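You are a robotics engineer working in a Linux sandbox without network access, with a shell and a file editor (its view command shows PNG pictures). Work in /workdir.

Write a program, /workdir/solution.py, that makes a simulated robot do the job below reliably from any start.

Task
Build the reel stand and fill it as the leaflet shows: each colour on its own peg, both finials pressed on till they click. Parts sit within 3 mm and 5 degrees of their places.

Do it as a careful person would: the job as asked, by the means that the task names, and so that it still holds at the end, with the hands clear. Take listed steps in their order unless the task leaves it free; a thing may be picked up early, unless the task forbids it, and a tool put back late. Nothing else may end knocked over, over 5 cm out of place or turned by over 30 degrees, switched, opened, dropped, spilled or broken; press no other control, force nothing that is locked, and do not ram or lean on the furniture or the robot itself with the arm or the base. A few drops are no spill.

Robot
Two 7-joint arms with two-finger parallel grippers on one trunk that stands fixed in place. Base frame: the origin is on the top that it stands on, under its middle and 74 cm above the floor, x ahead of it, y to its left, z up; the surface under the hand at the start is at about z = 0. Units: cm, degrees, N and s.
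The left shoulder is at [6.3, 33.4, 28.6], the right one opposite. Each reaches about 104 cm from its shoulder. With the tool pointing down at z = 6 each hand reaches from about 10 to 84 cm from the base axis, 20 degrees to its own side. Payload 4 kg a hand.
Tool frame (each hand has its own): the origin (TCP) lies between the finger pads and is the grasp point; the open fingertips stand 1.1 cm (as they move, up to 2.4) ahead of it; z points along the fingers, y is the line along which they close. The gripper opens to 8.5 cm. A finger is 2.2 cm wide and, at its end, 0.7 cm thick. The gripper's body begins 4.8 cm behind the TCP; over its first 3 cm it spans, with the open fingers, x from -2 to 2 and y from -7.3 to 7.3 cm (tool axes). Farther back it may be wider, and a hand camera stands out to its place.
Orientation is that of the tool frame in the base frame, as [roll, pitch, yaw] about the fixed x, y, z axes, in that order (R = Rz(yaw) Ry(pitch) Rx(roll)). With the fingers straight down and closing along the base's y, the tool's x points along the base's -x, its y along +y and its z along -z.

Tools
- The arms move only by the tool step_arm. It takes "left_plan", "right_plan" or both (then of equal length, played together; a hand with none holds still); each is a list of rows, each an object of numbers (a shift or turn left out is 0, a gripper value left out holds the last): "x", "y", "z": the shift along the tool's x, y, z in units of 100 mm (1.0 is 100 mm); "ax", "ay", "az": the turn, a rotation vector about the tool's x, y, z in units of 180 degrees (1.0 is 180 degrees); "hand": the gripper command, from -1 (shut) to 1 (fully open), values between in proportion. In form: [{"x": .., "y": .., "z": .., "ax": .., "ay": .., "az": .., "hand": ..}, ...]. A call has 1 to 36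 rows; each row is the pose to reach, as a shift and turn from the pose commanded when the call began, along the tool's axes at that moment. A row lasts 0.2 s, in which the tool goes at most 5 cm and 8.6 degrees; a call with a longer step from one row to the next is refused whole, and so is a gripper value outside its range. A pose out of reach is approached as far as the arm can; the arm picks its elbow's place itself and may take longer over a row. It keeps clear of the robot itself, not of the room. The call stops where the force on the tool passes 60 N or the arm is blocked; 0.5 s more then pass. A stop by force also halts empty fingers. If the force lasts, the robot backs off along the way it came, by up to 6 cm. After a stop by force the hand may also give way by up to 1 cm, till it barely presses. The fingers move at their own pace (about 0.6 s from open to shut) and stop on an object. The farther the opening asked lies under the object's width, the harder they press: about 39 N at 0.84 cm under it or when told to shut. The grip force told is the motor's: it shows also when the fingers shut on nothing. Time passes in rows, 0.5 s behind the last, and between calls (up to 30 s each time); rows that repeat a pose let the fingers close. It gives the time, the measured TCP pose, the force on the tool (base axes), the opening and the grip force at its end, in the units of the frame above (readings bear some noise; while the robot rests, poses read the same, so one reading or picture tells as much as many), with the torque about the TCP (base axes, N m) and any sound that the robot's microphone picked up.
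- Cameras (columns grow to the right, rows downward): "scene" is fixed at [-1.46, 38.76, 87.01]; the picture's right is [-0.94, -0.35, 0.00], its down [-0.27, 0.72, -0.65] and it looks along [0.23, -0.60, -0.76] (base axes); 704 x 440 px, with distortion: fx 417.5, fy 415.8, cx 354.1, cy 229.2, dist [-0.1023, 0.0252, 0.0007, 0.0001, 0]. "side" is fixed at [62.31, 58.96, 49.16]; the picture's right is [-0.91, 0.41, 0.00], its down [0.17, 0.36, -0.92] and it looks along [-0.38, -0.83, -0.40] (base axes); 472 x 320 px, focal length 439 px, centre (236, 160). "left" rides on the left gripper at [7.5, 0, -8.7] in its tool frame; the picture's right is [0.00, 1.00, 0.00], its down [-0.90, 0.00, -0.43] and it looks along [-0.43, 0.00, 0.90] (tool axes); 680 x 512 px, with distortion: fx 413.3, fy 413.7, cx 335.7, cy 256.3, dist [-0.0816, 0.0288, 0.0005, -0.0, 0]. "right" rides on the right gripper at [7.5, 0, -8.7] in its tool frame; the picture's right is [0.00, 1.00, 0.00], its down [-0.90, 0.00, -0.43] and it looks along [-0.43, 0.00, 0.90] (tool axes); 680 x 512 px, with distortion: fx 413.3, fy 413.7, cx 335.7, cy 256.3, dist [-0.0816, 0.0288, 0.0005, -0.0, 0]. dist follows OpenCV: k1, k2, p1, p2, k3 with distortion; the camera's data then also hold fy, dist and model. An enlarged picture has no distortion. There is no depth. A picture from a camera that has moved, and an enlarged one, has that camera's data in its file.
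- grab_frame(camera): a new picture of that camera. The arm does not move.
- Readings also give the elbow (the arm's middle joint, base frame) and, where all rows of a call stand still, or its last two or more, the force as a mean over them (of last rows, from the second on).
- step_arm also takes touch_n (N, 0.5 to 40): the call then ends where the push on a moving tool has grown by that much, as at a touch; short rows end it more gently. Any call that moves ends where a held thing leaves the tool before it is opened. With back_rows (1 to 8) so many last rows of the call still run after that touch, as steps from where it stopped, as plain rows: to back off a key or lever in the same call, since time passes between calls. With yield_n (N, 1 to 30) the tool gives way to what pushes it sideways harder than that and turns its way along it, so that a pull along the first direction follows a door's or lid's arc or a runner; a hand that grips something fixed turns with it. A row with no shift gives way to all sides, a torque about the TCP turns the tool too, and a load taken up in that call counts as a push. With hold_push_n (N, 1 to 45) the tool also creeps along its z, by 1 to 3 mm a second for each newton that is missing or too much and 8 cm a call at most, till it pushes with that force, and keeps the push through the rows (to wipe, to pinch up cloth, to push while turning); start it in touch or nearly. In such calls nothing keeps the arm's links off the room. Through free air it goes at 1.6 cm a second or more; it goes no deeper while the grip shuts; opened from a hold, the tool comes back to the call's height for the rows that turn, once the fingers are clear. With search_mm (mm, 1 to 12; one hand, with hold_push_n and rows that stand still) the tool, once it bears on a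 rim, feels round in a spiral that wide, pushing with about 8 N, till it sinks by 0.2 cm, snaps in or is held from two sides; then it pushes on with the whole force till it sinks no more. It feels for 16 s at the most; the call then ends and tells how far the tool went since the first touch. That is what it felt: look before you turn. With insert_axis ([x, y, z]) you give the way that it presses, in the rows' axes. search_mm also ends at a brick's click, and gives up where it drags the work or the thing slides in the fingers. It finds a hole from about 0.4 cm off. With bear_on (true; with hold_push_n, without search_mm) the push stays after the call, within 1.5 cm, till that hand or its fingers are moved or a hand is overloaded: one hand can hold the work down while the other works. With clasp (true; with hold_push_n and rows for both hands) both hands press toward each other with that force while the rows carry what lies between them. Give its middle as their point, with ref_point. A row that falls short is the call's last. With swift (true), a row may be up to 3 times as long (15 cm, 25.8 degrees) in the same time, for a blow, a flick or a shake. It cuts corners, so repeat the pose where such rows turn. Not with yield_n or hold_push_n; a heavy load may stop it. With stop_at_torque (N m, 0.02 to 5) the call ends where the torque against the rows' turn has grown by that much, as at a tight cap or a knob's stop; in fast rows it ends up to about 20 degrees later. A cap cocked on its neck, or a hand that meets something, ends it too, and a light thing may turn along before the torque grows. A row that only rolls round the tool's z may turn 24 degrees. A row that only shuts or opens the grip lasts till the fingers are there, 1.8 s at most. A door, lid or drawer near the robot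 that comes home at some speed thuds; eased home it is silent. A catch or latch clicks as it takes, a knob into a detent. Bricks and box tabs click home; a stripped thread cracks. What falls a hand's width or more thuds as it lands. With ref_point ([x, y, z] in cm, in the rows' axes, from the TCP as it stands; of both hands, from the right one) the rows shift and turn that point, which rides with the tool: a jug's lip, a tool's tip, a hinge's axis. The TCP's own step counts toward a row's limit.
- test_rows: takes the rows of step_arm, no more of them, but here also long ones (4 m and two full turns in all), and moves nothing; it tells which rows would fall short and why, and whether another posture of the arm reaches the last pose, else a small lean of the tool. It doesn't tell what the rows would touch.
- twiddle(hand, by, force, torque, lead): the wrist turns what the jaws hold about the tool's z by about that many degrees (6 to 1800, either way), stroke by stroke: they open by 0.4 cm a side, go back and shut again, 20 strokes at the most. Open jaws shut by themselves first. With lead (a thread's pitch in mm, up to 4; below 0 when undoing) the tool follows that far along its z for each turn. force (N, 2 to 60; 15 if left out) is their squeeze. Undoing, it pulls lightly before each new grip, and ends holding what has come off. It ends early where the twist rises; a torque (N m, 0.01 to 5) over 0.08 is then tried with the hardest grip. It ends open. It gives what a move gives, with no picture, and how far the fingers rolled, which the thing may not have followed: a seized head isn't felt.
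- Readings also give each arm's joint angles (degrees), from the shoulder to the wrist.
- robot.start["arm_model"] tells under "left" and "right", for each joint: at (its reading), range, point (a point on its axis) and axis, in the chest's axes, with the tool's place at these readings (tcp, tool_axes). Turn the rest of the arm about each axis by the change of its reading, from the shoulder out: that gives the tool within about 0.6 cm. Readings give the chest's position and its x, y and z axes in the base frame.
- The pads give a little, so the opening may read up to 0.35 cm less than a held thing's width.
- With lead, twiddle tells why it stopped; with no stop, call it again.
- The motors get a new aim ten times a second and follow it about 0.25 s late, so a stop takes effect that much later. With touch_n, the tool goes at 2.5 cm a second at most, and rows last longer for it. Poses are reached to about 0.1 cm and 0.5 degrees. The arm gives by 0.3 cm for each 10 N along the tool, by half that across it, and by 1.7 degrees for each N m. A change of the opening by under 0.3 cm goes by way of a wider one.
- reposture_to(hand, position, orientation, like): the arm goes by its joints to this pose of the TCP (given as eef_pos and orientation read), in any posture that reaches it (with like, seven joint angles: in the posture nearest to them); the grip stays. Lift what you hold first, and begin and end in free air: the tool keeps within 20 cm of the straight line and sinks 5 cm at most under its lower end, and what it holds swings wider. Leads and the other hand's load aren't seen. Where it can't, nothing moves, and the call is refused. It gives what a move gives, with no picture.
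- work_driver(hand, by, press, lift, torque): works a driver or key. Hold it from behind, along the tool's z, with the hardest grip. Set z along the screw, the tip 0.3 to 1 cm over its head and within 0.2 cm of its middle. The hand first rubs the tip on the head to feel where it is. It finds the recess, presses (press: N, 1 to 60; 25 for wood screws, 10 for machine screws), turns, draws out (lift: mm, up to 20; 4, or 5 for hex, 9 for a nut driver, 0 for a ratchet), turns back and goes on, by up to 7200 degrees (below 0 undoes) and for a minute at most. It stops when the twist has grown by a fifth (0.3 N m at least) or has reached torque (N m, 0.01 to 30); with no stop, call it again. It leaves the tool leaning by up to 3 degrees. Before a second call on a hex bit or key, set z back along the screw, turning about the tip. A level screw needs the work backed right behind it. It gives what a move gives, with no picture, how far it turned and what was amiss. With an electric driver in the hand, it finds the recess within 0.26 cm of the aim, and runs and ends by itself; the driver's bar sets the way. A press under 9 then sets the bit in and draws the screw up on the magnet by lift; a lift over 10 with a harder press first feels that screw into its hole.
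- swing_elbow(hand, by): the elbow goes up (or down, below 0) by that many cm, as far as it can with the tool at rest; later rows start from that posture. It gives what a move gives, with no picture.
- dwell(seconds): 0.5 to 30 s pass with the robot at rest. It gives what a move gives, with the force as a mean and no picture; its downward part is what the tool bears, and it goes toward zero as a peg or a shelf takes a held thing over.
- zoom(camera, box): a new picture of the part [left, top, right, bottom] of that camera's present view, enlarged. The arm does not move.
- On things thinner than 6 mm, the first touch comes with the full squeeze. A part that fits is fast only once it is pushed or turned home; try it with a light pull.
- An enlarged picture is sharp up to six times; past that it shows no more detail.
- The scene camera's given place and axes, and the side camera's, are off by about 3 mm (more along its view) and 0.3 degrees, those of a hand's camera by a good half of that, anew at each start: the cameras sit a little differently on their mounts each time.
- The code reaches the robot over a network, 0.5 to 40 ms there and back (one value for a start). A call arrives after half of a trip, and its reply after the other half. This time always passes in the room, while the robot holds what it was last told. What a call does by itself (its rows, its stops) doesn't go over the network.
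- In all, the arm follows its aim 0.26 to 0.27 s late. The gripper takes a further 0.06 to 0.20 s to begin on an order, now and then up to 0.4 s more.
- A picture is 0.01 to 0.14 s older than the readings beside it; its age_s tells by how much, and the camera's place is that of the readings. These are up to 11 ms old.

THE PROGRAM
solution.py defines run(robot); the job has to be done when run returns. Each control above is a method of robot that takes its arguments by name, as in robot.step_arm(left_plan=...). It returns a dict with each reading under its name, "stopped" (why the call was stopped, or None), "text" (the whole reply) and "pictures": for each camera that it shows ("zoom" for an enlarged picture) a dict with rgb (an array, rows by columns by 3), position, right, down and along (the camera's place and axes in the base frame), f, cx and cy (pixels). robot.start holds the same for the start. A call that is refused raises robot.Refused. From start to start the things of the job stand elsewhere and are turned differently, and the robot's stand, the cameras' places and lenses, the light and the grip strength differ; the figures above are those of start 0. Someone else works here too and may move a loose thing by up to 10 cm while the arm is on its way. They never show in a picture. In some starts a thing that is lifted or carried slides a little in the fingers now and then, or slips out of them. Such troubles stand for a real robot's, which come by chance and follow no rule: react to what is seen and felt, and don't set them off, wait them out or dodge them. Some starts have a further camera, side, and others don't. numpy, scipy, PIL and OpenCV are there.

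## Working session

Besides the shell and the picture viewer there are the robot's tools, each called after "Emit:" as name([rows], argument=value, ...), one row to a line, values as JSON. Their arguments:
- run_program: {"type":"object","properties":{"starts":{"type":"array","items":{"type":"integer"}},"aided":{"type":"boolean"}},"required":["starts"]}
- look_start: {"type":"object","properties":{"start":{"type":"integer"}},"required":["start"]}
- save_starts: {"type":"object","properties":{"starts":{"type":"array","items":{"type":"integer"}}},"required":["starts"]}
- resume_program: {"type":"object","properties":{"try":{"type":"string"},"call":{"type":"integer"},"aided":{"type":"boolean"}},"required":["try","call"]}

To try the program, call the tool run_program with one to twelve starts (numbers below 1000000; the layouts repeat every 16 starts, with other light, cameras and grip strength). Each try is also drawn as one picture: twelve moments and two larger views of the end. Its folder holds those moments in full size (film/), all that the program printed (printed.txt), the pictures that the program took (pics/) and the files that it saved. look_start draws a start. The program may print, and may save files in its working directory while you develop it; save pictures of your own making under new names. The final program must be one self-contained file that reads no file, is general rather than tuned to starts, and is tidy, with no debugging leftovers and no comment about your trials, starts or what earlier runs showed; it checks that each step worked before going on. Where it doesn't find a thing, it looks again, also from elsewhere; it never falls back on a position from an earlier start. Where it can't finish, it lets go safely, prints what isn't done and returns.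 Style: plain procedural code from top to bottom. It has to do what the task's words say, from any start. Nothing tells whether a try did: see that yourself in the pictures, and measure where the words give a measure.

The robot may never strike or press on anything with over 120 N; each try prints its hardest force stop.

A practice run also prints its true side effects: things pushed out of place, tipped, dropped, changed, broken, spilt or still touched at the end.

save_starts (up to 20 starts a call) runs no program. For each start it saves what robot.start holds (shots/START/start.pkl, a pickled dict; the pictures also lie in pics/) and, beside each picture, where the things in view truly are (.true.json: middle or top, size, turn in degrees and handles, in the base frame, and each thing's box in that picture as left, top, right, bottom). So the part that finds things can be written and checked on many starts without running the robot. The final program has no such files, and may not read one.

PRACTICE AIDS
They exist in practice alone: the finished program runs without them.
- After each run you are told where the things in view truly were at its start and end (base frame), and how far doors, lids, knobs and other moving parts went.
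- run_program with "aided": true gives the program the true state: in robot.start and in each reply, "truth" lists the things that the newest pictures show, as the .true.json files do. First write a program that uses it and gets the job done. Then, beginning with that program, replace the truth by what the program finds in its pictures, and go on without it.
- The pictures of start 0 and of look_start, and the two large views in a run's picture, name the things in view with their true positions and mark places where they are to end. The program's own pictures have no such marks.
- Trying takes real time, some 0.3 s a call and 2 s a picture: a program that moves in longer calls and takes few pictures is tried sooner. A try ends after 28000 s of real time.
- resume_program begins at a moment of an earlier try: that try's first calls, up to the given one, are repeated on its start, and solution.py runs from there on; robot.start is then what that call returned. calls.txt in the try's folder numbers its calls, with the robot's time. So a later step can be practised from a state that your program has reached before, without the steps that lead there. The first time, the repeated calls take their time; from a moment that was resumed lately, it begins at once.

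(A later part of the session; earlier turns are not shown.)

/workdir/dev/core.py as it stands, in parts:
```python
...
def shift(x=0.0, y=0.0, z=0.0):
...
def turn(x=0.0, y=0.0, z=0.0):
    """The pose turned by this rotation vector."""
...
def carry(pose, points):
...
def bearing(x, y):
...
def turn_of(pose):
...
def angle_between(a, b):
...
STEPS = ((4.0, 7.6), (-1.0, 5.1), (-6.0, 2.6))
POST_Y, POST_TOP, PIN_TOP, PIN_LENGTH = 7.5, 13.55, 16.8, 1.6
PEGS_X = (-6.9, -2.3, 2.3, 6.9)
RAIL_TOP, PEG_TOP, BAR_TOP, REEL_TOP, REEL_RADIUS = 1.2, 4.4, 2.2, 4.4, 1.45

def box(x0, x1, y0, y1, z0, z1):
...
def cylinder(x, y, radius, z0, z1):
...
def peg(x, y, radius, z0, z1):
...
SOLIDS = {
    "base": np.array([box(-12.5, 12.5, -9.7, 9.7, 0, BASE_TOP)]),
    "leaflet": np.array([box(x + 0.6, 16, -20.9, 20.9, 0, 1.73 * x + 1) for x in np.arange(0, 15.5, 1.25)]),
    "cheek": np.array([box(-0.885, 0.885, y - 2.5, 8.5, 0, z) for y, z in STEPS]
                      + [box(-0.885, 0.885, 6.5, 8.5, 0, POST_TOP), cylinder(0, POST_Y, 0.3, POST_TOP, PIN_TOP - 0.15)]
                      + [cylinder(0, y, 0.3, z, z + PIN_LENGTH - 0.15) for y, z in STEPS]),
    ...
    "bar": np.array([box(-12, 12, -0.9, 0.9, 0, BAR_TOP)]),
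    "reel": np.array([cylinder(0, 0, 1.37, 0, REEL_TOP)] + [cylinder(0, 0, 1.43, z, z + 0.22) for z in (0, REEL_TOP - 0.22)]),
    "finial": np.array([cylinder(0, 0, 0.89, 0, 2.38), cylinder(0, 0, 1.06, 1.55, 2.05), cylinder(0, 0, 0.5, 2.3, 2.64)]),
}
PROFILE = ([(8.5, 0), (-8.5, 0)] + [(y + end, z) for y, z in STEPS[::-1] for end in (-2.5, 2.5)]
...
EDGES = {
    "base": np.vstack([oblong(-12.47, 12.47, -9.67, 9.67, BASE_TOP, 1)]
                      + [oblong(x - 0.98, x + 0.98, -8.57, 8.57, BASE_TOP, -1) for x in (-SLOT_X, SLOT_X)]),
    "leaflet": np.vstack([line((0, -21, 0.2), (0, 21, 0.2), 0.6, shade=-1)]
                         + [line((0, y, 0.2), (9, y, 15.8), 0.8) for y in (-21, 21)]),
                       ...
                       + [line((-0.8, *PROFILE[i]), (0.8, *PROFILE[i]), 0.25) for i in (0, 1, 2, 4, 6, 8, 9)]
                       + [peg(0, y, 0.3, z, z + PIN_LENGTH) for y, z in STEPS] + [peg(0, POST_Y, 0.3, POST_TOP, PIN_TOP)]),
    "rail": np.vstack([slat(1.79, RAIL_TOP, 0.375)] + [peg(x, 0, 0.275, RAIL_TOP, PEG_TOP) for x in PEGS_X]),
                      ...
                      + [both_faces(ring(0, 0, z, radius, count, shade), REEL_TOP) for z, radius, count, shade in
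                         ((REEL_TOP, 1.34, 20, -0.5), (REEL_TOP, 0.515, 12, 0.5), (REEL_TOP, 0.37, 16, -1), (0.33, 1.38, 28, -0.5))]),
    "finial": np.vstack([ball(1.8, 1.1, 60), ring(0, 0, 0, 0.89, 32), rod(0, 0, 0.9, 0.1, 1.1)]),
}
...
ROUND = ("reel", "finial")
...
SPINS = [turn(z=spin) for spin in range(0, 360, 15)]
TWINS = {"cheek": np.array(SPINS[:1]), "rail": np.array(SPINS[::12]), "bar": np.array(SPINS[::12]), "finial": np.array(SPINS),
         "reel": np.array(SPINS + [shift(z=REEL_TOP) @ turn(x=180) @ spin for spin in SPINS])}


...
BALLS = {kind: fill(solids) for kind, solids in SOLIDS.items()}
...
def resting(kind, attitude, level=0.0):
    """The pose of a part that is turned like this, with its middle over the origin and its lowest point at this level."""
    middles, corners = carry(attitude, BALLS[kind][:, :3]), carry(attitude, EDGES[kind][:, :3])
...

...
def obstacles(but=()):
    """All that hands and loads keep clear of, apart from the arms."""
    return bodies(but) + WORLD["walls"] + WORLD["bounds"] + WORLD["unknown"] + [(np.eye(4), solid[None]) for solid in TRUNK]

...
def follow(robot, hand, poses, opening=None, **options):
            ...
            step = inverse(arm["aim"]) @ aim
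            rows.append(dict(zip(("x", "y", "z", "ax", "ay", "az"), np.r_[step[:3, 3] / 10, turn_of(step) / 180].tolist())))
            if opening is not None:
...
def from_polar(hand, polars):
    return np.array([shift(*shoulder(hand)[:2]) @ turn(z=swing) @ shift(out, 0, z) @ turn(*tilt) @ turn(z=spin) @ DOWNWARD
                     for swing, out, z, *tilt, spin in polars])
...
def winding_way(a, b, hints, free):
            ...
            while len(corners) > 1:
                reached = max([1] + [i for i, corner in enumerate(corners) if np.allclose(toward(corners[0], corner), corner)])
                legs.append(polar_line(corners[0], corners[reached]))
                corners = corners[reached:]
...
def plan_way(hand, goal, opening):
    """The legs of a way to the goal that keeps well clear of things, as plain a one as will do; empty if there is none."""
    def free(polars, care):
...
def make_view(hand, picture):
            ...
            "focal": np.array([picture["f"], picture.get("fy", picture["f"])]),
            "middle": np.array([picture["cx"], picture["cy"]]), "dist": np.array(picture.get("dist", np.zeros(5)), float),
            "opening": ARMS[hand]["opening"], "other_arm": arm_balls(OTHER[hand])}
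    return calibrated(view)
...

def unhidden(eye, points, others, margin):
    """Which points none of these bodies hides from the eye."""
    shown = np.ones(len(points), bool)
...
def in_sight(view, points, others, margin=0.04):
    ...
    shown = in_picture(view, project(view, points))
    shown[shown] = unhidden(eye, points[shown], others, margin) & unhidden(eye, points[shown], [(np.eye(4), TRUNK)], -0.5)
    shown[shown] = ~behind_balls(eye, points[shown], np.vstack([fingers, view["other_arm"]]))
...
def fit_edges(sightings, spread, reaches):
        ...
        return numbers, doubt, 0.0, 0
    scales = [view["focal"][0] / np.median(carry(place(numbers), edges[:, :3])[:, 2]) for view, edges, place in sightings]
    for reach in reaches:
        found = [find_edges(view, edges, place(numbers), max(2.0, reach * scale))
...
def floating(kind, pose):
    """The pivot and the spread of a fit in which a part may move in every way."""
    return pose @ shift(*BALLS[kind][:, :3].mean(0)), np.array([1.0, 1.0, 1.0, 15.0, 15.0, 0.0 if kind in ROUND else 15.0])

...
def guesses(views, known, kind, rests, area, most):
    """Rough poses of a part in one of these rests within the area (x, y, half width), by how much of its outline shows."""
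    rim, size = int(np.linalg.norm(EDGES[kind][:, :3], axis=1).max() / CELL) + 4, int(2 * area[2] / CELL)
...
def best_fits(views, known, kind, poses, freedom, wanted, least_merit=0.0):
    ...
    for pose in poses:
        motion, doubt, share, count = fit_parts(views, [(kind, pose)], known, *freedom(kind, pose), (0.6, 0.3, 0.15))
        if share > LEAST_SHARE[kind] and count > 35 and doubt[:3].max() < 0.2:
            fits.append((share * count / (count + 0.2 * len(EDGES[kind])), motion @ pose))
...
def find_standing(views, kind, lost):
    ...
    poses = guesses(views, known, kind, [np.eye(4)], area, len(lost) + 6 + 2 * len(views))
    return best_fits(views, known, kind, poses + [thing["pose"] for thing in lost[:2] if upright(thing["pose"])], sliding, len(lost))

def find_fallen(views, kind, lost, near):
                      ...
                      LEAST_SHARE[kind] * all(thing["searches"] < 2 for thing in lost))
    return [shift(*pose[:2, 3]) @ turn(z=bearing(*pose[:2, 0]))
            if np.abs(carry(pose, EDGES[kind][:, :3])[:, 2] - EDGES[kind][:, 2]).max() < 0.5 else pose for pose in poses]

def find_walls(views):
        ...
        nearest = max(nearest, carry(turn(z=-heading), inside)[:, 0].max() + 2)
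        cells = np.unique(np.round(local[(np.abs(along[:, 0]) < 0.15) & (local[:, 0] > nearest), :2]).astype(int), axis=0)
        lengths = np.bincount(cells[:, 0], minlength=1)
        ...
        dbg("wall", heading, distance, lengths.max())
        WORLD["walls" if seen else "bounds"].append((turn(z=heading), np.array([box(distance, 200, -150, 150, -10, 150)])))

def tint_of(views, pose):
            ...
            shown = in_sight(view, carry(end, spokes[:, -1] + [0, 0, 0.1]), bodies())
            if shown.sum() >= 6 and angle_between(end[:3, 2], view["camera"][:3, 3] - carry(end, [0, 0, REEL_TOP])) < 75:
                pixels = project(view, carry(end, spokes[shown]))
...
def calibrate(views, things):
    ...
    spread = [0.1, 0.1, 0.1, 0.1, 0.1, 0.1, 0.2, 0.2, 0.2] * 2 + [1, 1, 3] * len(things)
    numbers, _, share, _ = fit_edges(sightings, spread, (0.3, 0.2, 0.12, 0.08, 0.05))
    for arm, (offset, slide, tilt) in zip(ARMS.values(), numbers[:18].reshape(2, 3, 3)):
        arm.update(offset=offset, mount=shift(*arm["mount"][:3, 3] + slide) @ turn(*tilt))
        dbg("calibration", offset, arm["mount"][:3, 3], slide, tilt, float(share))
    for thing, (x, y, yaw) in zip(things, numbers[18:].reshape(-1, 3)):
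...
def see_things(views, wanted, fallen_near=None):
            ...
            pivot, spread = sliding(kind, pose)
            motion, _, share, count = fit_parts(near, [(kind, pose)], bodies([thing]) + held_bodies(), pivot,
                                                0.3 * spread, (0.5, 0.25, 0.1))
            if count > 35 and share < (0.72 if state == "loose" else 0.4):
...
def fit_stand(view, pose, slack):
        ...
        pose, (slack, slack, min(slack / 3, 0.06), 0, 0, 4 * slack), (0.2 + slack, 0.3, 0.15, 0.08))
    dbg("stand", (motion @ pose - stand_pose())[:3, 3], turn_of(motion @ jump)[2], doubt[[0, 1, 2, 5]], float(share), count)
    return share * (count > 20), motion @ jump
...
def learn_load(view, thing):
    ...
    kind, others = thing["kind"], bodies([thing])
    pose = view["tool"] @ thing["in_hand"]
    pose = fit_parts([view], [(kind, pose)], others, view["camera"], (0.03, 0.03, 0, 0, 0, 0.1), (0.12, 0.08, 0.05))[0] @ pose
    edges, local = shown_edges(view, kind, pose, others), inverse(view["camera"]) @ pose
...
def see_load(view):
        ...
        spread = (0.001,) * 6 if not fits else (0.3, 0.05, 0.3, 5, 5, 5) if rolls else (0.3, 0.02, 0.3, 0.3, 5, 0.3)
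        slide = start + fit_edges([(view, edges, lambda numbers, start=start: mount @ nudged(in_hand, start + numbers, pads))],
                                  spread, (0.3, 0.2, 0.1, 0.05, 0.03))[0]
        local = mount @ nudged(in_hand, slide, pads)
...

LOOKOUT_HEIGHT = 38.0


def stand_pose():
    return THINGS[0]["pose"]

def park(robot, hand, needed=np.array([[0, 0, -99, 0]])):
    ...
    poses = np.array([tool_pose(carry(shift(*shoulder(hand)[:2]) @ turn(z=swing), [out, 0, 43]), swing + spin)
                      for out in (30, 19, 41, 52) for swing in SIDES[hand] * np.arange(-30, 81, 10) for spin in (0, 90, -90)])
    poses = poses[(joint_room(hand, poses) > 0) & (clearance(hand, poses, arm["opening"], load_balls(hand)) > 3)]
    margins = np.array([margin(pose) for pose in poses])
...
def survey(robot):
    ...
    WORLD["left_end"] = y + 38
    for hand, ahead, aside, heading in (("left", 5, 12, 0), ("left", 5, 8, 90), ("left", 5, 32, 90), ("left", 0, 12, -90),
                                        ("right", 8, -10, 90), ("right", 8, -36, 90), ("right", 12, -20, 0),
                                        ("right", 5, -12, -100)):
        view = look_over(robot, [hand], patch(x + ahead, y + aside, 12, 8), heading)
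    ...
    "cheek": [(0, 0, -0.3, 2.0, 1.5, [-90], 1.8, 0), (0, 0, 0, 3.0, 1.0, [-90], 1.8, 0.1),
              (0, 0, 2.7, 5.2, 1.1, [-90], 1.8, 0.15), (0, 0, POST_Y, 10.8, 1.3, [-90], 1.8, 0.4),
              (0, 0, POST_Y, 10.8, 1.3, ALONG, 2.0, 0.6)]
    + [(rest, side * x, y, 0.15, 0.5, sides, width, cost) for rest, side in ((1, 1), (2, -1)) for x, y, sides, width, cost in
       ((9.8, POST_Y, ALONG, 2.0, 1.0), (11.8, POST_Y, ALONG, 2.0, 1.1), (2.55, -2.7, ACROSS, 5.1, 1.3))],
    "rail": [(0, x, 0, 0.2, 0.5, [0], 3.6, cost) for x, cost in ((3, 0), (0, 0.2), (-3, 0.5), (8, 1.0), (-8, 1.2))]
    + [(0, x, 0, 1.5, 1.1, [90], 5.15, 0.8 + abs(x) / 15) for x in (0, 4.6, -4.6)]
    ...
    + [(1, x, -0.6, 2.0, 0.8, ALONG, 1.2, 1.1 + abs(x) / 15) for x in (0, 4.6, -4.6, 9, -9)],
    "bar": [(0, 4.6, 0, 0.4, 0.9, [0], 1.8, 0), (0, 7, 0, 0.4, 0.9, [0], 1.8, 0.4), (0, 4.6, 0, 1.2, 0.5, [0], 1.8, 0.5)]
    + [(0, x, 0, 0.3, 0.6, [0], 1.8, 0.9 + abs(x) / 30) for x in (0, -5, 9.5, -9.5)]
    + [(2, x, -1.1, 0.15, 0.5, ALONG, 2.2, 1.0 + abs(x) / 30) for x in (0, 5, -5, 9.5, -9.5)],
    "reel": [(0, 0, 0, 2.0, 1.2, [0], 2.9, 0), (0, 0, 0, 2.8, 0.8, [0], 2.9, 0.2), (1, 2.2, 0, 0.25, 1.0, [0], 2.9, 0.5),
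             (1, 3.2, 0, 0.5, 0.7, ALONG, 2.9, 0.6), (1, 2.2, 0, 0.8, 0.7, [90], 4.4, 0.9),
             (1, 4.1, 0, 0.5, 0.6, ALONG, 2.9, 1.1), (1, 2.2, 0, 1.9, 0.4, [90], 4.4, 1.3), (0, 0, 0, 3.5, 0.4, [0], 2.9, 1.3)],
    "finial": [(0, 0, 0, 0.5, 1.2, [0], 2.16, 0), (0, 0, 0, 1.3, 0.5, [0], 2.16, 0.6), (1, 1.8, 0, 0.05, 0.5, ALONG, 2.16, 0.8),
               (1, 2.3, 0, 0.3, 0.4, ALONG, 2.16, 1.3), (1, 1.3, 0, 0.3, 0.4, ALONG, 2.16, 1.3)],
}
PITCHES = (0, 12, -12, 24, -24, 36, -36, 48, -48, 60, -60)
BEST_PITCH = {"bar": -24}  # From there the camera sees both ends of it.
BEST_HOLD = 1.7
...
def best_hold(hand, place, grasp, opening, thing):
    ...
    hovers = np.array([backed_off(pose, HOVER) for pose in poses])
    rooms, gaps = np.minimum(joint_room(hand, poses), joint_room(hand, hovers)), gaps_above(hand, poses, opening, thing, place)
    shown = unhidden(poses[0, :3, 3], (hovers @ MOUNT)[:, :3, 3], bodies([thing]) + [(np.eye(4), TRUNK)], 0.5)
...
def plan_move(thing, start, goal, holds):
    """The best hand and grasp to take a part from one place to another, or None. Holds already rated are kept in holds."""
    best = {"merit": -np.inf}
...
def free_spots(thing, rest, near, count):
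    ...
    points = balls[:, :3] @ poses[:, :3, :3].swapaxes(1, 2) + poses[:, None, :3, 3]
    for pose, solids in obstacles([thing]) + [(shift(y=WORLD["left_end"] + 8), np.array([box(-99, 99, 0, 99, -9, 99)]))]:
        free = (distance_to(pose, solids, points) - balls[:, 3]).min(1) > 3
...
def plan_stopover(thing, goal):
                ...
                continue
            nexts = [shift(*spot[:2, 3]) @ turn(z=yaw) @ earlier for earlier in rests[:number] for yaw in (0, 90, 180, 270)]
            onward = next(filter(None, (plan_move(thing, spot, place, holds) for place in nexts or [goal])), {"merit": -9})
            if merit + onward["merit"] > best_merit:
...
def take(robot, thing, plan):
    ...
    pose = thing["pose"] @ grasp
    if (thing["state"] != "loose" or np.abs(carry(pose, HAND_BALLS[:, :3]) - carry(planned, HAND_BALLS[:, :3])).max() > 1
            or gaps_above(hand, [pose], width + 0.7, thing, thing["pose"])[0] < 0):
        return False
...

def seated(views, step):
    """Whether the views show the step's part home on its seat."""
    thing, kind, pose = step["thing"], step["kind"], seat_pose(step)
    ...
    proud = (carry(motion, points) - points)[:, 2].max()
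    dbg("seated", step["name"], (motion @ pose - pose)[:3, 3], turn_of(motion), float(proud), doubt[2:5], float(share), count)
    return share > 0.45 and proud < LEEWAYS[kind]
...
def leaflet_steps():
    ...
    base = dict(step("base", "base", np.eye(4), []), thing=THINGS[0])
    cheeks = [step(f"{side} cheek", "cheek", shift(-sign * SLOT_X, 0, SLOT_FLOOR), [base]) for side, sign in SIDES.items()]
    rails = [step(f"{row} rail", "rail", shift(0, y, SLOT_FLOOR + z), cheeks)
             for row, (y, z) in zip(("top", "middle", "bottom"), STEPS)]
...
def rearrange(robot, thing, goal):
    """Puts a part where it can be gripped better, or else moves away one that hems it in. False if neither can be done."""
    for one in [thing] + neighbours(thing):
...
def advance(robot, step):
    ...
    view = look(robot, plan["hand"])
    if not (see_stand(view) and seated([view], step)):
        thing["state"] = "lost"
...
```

```bash
cd /workdir && cp -r src dev/src_018 && cp dev/core.py /tmp/core_old.py && cd dev && cat > e1.py <<'E'
from ed import *
sub('15','RAIL_TOP, PEG_TOP, BAR_TOP, REEL_TOP, REEL_RADIUS = 1.2, 4.4, 2.2, 4.4, 1.45','RAIL_TOP, PEG_TOP, BAR_TOP, REEL_TOP = 1.2, 4.4, 2.2, 4.4')
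sub('15','REEL_TOP)] + [cylinder(0, 0, 1.43','REEL_TOP)]\n                     + [cylinder(0, 0, 1.43')
sub('15','2.05), cylinder(0, 0, 0.5,','2.05),\n                        cylinder(0, 0, 0.5,')
sub('15','for y, z in STEPS] + [peg(0, POST_Y','for y, z in STEPS]\n                       + [peg(0, POST_Y')
sub('15','(REEL_TOP, 0.37, 16, -1), (0.33','(REEL_TOP, 0.37, 16, -1),\n                          (0.33')
sub('15','''"bar": np.array(SPINS[::12]), "finial": np.array(SPINS),
         "reel": np.array(SPINS + [shift(z=REEL_TOP) @ turn(x=180) @ spin for spin in SPINS])}''','''"bar": np.array(SPINS[::12]),
         "reel": np.array(SPINS + [shift(z=REEL_TOP) @ turn(x=180) @ spin for spin in SPINS]),
         "finial": np.array(SPINS)}''')
sub('15','The pose of a part that is turned like this, with its middle','The pose of a part turned like this, with its middle')
sub('20','''    return bodies(but) + WORLD["walls"] + WORLD["bounds"] + WORLD["unknown"] + [(np.eye(4), solid[None]) for solid in TRUNK]''','''    trunk = [(np.eye(4), solid[None]) for solid in TRUNK]
    return bodies(but) + WORLD["walls"] + WORLD["bounds"] + WORLD["unknown"] + trunk''')
sub('20','''            rows.append(dict(zip(("x", "y", "z", "ax", "ay", "az"), np.r_[step[:3, 3] / 10, turn_of(step) / 180].tolist())))''','''            numbers = np.r_[step[:3, 3] / 10, turn_of(step) / 180]
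            rows.append(dict(zip(("x", "y", "z", "ax", "ay", "az"), numbers.tolist())))''')
sub('20','''    return np.array([shift(*shoulder(hand)[:2]) @ turn(z=swing)''','''    foot = shift(*shoulder(hand)[:2])
    return np.array([foot @ turn(z=swing)''')
sub('20','''                reached = max([1] + [i for i, corner in enumerate(corners) if np.allclose(toward(corners[0], corner), corner)])''','''                reached = max([1] + [i for i, corner in enumerate(corners)
                                     if np.allclose(toward(corners[0], corner), corner)])''')
sub('20','The legs of a way to the goal that keeps well clear of things, as plain a one as will do; empty if there is none.','The legs of the plainest way to the goal that keeps well clear of things; none if there is no way.')
sub('30','''            "middle": np.array([picture["cx"], picture["cy"]]), "dist": np.array(picture.get("dist", np.zeros(5)), float),''','''            "middle": np.array([picture["cx"], picture["cy"]]),
            "dist": np.array(picture.get("dist", np.zeros(5)), float),''')
sub('30','''others, margin) & unhidden(eye, points[shown], [(np.eye(4), TRUNK)], -0.5)''','''others, margin)
    shown[shown] = unhidden(eye, points[shown], [(np.eye(4), TRUNK)], -0.5)''')
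sub('30','''[:, 2]) for view, edges, place in sightings]''','''[:, 2])
              for view, edges, place in sightings]''')
sub('40','''    return pose @ shift(*BALLS[kind][:, :3].mean(0)), np.array([1.0, 1.0, 1.0, 15.0, 15.0, 0.0 if kind in ROUND else 15.0])''','''    middle = BALLS[kind][:, :3].mean(0)
    return pose @ shift(*middle), np.array([1.0, 1.0, 1.0, 15.0, 15.0, 0.0 if kind in ROUND else 15.0])''')
sub('40','within the area (x, y, half width), by how much of its outline shows.','within the area (x, y, half width), the likeliest first.')
sub('40','''    return best_fits(views, known, kind, poses + [thing["pose"] for thing in lost[:2] if upright(thing["pose"])], sliding, len(lost))''','''    poses += [thing["pose"] for thing in lost[:2] if upright(thing["pose"])]
    return best_fits(views, known, kind, poses, sliding, len(lost))''')
sub('40','''    return [shift(*pose[:2, 3]) @ turn(z=bearing(*pose[:2, 0]))
            if np.abs(carry(pose, EDGES[kind][:, :3])[:, 2] - EDGES[kind][:, 2]).max() < 0.5 else pose for pose in poses]''','''    points = EDGES[kind][:, :3]
    return [shift(*pose[:2, 3]) @ turn(z=bearing(*pose[:2, 0]))
            if np.abs(carry(pose, points) - points)[:, 2].max() < 0.5 else pose for pose in poses]''')
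sub('40','''        cells = np.unique(np.round(local[(np.abs(along[:, 0]) < 0.15) & (local[:, 0] > nearest), :2]).astype(int), axis=0)''','''        parallel = (np.abs(along[:, 0]) < 0.15) & (local[:, 0] > nearest)
        cells = np.unique(np.round(local[parallel, :2]).astype(int), axis=0)''')
sub('40','''        WORLD["walls" if seen else "bounds"].append((turn(z=heading), np.array([box(distance, 200, -150, 150, -10, 150)])))''','''        wall = np.array([box(distance, 200, -150, 150, -10, 150)])
        WORLD["walls" if seen else "bounds"].append((turn(z=heading), wall))''')
sub('40','''            if shown.sum() >= 6 and angle_between(end[:3, 2], view["camera"][:3, 3] - carry(end, [0, 0, REEL_TOP])) < 75:''','''            slant = angle_between(end[:3, 2], view["camera"][:3, 3] - carry(end, [0, 0, REEL_TOP]))
            if shown.sum() >= 6 and slant < 75:''')
sub('40','''    pose = fit_parts([view], [(kind, pose)], others, view["camera"], (0.03, 0.03, 0, 0, 0, 0.1), (0.12, 0.08, 0.05))[0] @ pose''','''    pose = fit_parts([view], [(kind, pose)], others, view["camera"], spread, (0.12, 0.08, 0.05))[0] @ pose''')
sub('40','''    pose = view["tool"] @ thing["in_hand"]
''','''    pose, spread = view["tool"] @ thing["in_hand"], (0.03, 0.03, 0, 0, 0, 0.1)
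''')
sub('40','''        slide = start + fit_edges([(view, edges, lambda numbers, start=start: mount @ nudged(in_hand, start + numbers, pads))],
                                  spread, (0.3, 0.2, 0.1, 0.05, 0.03))[0]''','''        sighting = (view, edges, lambda numbers, start=start: mount @ nudged(in_hand, start + numbers, pads))
        slide = start + fit_edges([sighting], spread, (0.3, 0.2, 0.1, 0.05, 0.03))[0]''')
sub('40','''    numbers, _, share, _ = fit_edges(sightings, spread, (0.3, 0.2, 0.12, 0.08, 0.05))''','''    numbers = fit_edges(sightings, spread, (0.3, 0.2, 0.12, 0.08, 0.05))[0]''')
sub('40','slide, tilt, float(share))','slide, tilt)')
sub('40','''    motion, doubt, share, count = fit_parts(
        [view], [(thing''','''    motion, _, share, count = fit_parts(
        [view], [(thing''')
sub('40','doubt[[0, 1, 2, 5]]','_[[0, 1, 2, 5]]')
sub('50','''for out in (30, 19, 41, 52) for swing in SIDES[hand] * np.arange(-30, 81, 10) for spin in (0, 90, -90)])''','''for out in (30, 19, 41, 52) for swing in SIDES[hand] * np.arange(-30, 81, 10)
                      for spin in (0, 90, -90)])''')
sub('50','''    for hand, ahead, aside, heading in (("left", 5, 12, 0), ("left", 5, 8, 90), ("left", 5, 32, 90), ("left", 0, 12, -90),
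                                        ("right", 8, -10, 90), ("right", 8, -36, 90), ("right", 12, -20, 0),
                                        ("right", 5, -12, -100)):''','''    for hand, ahead, aside, heading in FIRST_LOOKS:''')
sub('50','''LOOKOUT_HEIGHT = 38.0
''','''LOOKOUT_HEIGHT = 38.0
# The looks around the base once it is found: the hand, how far ahead and to the left of it, and the camera's heading.
FIRST_LOOKS = (("left", 5, 12, 0), ("left", 5, 8, 90), ("left", 5, 32, 90), ("left", 0, 12, -90),
               ("right", 8, -10, 90), ("right", 8, -36, 90), ("right", 12, -20, 0), ("right", 5, -12, -100))
''')
sub('60','''    + [(rest, side * x, y, 0.15, 0.5, sides, width, cost) for rest, side in ((1, 1), (2, -1)) for x, y, sides, width, cost in
       (''','''    + [(rest, side * x, y, 0.15, 0.5, sides, width, cost)
       for rest, side in ((1, 1), (2, -1)) for x, y, sides, width, cost in
       (''')
sub('60','1.8, 0.4), (0, 4.6, 0, 1.2, 0.5, [0], 1.8, 0.5)]','1.8, 0.4),\n            (0, 4.6, 0, 1.2, 0.5, [0], 1.8, 0.5)]')
s=open('/workdir/src/60_planning.py').read(); a=s.index('    "reel": [(0, 0, 0, 2.0'); b=s.index('}\nPITCHES')
sub('60',s[a:b],'''    "reel": [(0, 0, 0, 2.0, 1.2, [0], 2.9, 0), (0, 0, 0, 2.8, 0.8, [0], 2.9, 0.2),
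             (1, 2.2, 0, 0.25, 1.0, [0], 2.9, 0.5), (1, 3.2, 0, 0.5, 0.7, ALONG, 2.9, 0.6),
             (1, 2.2, 0, 0.8, 0.7, [90], 4.4, 0.9), (1, 4.1, 0, 0.5, 0.6, ALONG, 2.9, 1.1),
             (1, 2.2, 0, 1.9, 0.4, [90], 4.4, 1.3), (0, 0, 0, 3.5, 0.4, [0], 2.9, 1.3)],
    "finial": [(0, 0, 0, 0.5, 1.2, [0], 2.16, 0), (0, 0, 0, 1.3, 0.5, [0], 2.16, 0.6),
               (1, 1.8, 0, 0.05, 0.5, ALONG, 2.16, 0.8), (1, 2.3, 0, 0.3, 0.4, ALONG, 2.16, 1.3),
               (1, 1.3, 0, 0.3, 0.4, ALONG, 2.16, 1.3)],
''')
sub('60','''    rooms, gaps = np.minimum(joint_room(hand, poses), joint_room(hand, hovers)), gaps_above(hand, poses, opening, thing, place)''','''    rooms = np.minimum(joint_room(hand, poses), joint_room(hand, hovers))
    gaps = gaps_above(hand, poses, opening, thing, place)''')
sub('60','The best hand and grasp to take a part from one place to another, or None. Holds already rated are kept in holds.','The best hand and grasp to take a part from start to goal, or None. Holds once rated are kept in holds.')
sub('60','''    for pose, solids in obstacles([thing]) + [(shift(y=WORLD["left_end"] + 8), np.array([box(-99, 99, 0, 99, -9, 99)]))]:''','''    beyond_kit = (shift(y=WORLD["left_end"] + 8), np.array([box(-99, 99, 0, 99, -9, 99)]))
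    for pose, solids in obstacles([thing]) + [beyond_kit]:''')
sub('60','''            nexts = [shift(*spot[:2, 3]) @ turn(z=yaw) @ earlier for earlier in rests[:number] for yaw in (0, 90, 180, 270)]
            onward = next(filter(None, (plan_move(thing, spot, place, holds) for place in nexts or [goal])), {"merit": -9})''','''            places = [shift(*spot[:2, 3]) @ turn(z=yaw) @ earlier
                      for earlier in rests[:number] for yaw in (0, 90, 180, 270)] or [goal]
            onward = next(filter(None, (plan_move(thing, spot, place, holds) for place in places)), {"merit": -9})''')
sub('70','''    if (thing["state"] != "loose" or np.abs(carry(pose, HAND_BALLS[:, :3]) - carry(planned, HAND_BALLS[:, :3])).max() > 1
            or gaps_above(hand, [pose], width + 0.7, thing, thing["pose"])[0] < 0):''','''    moved = np.abs(carry(pose, HAND_BALLS[:, :3]) - carry(planned, HAND_BALLS[:, :3])).max() > 1
    if thing["state"] != "loose" or moved or gaps_above(hand, [pose], width + 0.7, thing, thing["pose"])[0] < 0:''')
sub('70','motion, doubt, share, count = fit_parts(views','motion, _, share, _ = fit_parts([view]')
sub('70','float(proud), doubt[2:5], float(share), count)','float(proud), np.zeros(3), float(share), _)')
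sub('70','''def seated(views, step):
    """Whether the views show''','''def seated(view, step):
    """Whether the view shows''')
sub('80','seated([view], step)','seated(view, step)')
sub('80','SLOT_FLOOR), [base]) for side','SLOT_FLOOR), [base])\n              for side')
sub('80','Puts a part where it can be gripped better, or else moves away one that hems it in. False if neither can be done.','Puts a part where it can be gripped better, or moves away one that hems it in. False if neither can be done.')
E
python3 e1.py && cd .. && python3 dev/build.py && grep -n '.\{121,\}' src/*.py | grep -v 'dbg(' ; cd dev && python3 - <<'E'
import sys; sys.path.insert(0,'/tmp')
import core,core_old,numpy as np
for k in core.GRASPS:
    assert all(np.allclose(a[2],b[2]) and a[:2]==b[:2] for a,b in zip(core.GRASPS[k],core_old.GRASPS[k])) and len(core.GRASPS[k])==len(core_old.GRASPS[k])
    assert np.allclose(core.TWINS[k],core_old.TWINS[k])
for k in core.EDGES: assert np.allclose(core.EDGES[k],core_old.EDGES[k]) and np.allclose(core.SOLIDS[k],core_old.SOLIDS[k])
print('same')
E
./both.sh t5.py | cut -c1-200
```

```text
same
0 e0.10 [] [] 0.55 0.83 0.81 0.83 0.90 0.82 0.86 L [ 54. -25.] 1 3 W 74/102 84/82 74/82 84/82 tint 0.17 0.21 30s 325
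1 e0.11 [] [] 0.45 0.79 0.83 0.86 0.94 0.80 0.86 L [ 53. -34.] -6 5 W 64/94 84/82 74/67 84/81 tint 0.22 0.18 31s 358
2 e0.16 [] [] 0.55 0.80 0.74 0.90 0.89 0.77 0.74 L [54.  6.] 0 0 W 64/99 54/81 74/68 54/84 tint 0.29 0.15 28s 358
3 e0.17 [] [] 0.69 0.75 0.81 0.81 0.92 0.84 0.83 L [51.  9.] 11 -8 W 74/96 64/81 74/74 64/82 tint 0.25 0.18 29s 358
4 e0.18 [] [] 0.82 0.79 0.79 0.81 0.89 0.75 0.82 L [ 53. -36.] -2 3 W 74/105 94/80 74/83 94/81 tint 0.21 0.21 29s 358
5 e0.24 [] [] 0.64 0.74 0.77 0.87 0.86 0.79 0.82 L [52.  6.] 2 5 W 74/99 54/85 74/67 54/81 tint 0.15 0.16 29s 358
6 e0.11 [] [] 0.72 0.83 0.74 0.87 0.88 0.82 0.84 L [ 54. -31.] 0 1 W 74/99 88/83 74/69 88/81 tint 0.25 0.16 29s 358
7 e0.13 [] [] 0.69 0.78 0.74 0.84 0.90 0.78 0.83 L [ 53. -33.] 1 -1 W 74/99 94/82 74/71 94/80 tint 0.13 0.13 29s 358
8 e0.15 [] [] 0.71 0.85 0.80 0.89 0.90 0.79 0.83 L [50. 13.] 5 -4 W 74/105 52/78 74/78 54/80 tint 0.26 0.22 29s 355
9 e0.17 [] [] 0.57 0.78 0.75 0.86 0.91 0.78 0.81 L [54.  6.] 5 0 W 74/89 54/60 74/65 54/61 tint 0.13 0.17 32s 355
10 e0.26 [] [] 0.76 0.83 0.83 0.83 0.94 0.79 0.88 L [54. 17.] 0 0 W 64/99 44/76 74/75 44/77 tint 0.23 0.16 29s 355
11 e0.15 [] [] 0.45 0.81 0.74 0.89 0.89 0.75 0.85 L [48. -0.] 0 1 W 68/117 58/79 68/83 58/81 tint 0.25 0.18 28s 355
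12 e0.18 [] [] 0.60 0.82 0.75 0.89 0.89 0.75 0.83 L [43. 20.] 9 1 W 68/108 48/79 68/90 48/80 tint 0.31 0.14 30s 355
13 e0.27 [] [] 0.62 0.82 0.78 0.89 0.92 0.78 0.84 L [54. 11.] 5 1 W 74/105 54/67 74/75 54/66 tint 0.23 0.14 31s 355
14 e0.34 [] [] 0.73 0.81 0.77 0.84 0.93 0.71 0.76 L [54.  6.] -1 0 W 62/89 52/69 74/70 54/71 tint 0.30 0.16 30s 355
15 e0.17 [] [] 0.63 0.80 0.80 0.88 0.92 0.82 0.85 L [54. 16.] 1 0 W 64/96 44/74 74/65 44/75 tint 0.38 0.20 30s 355
```

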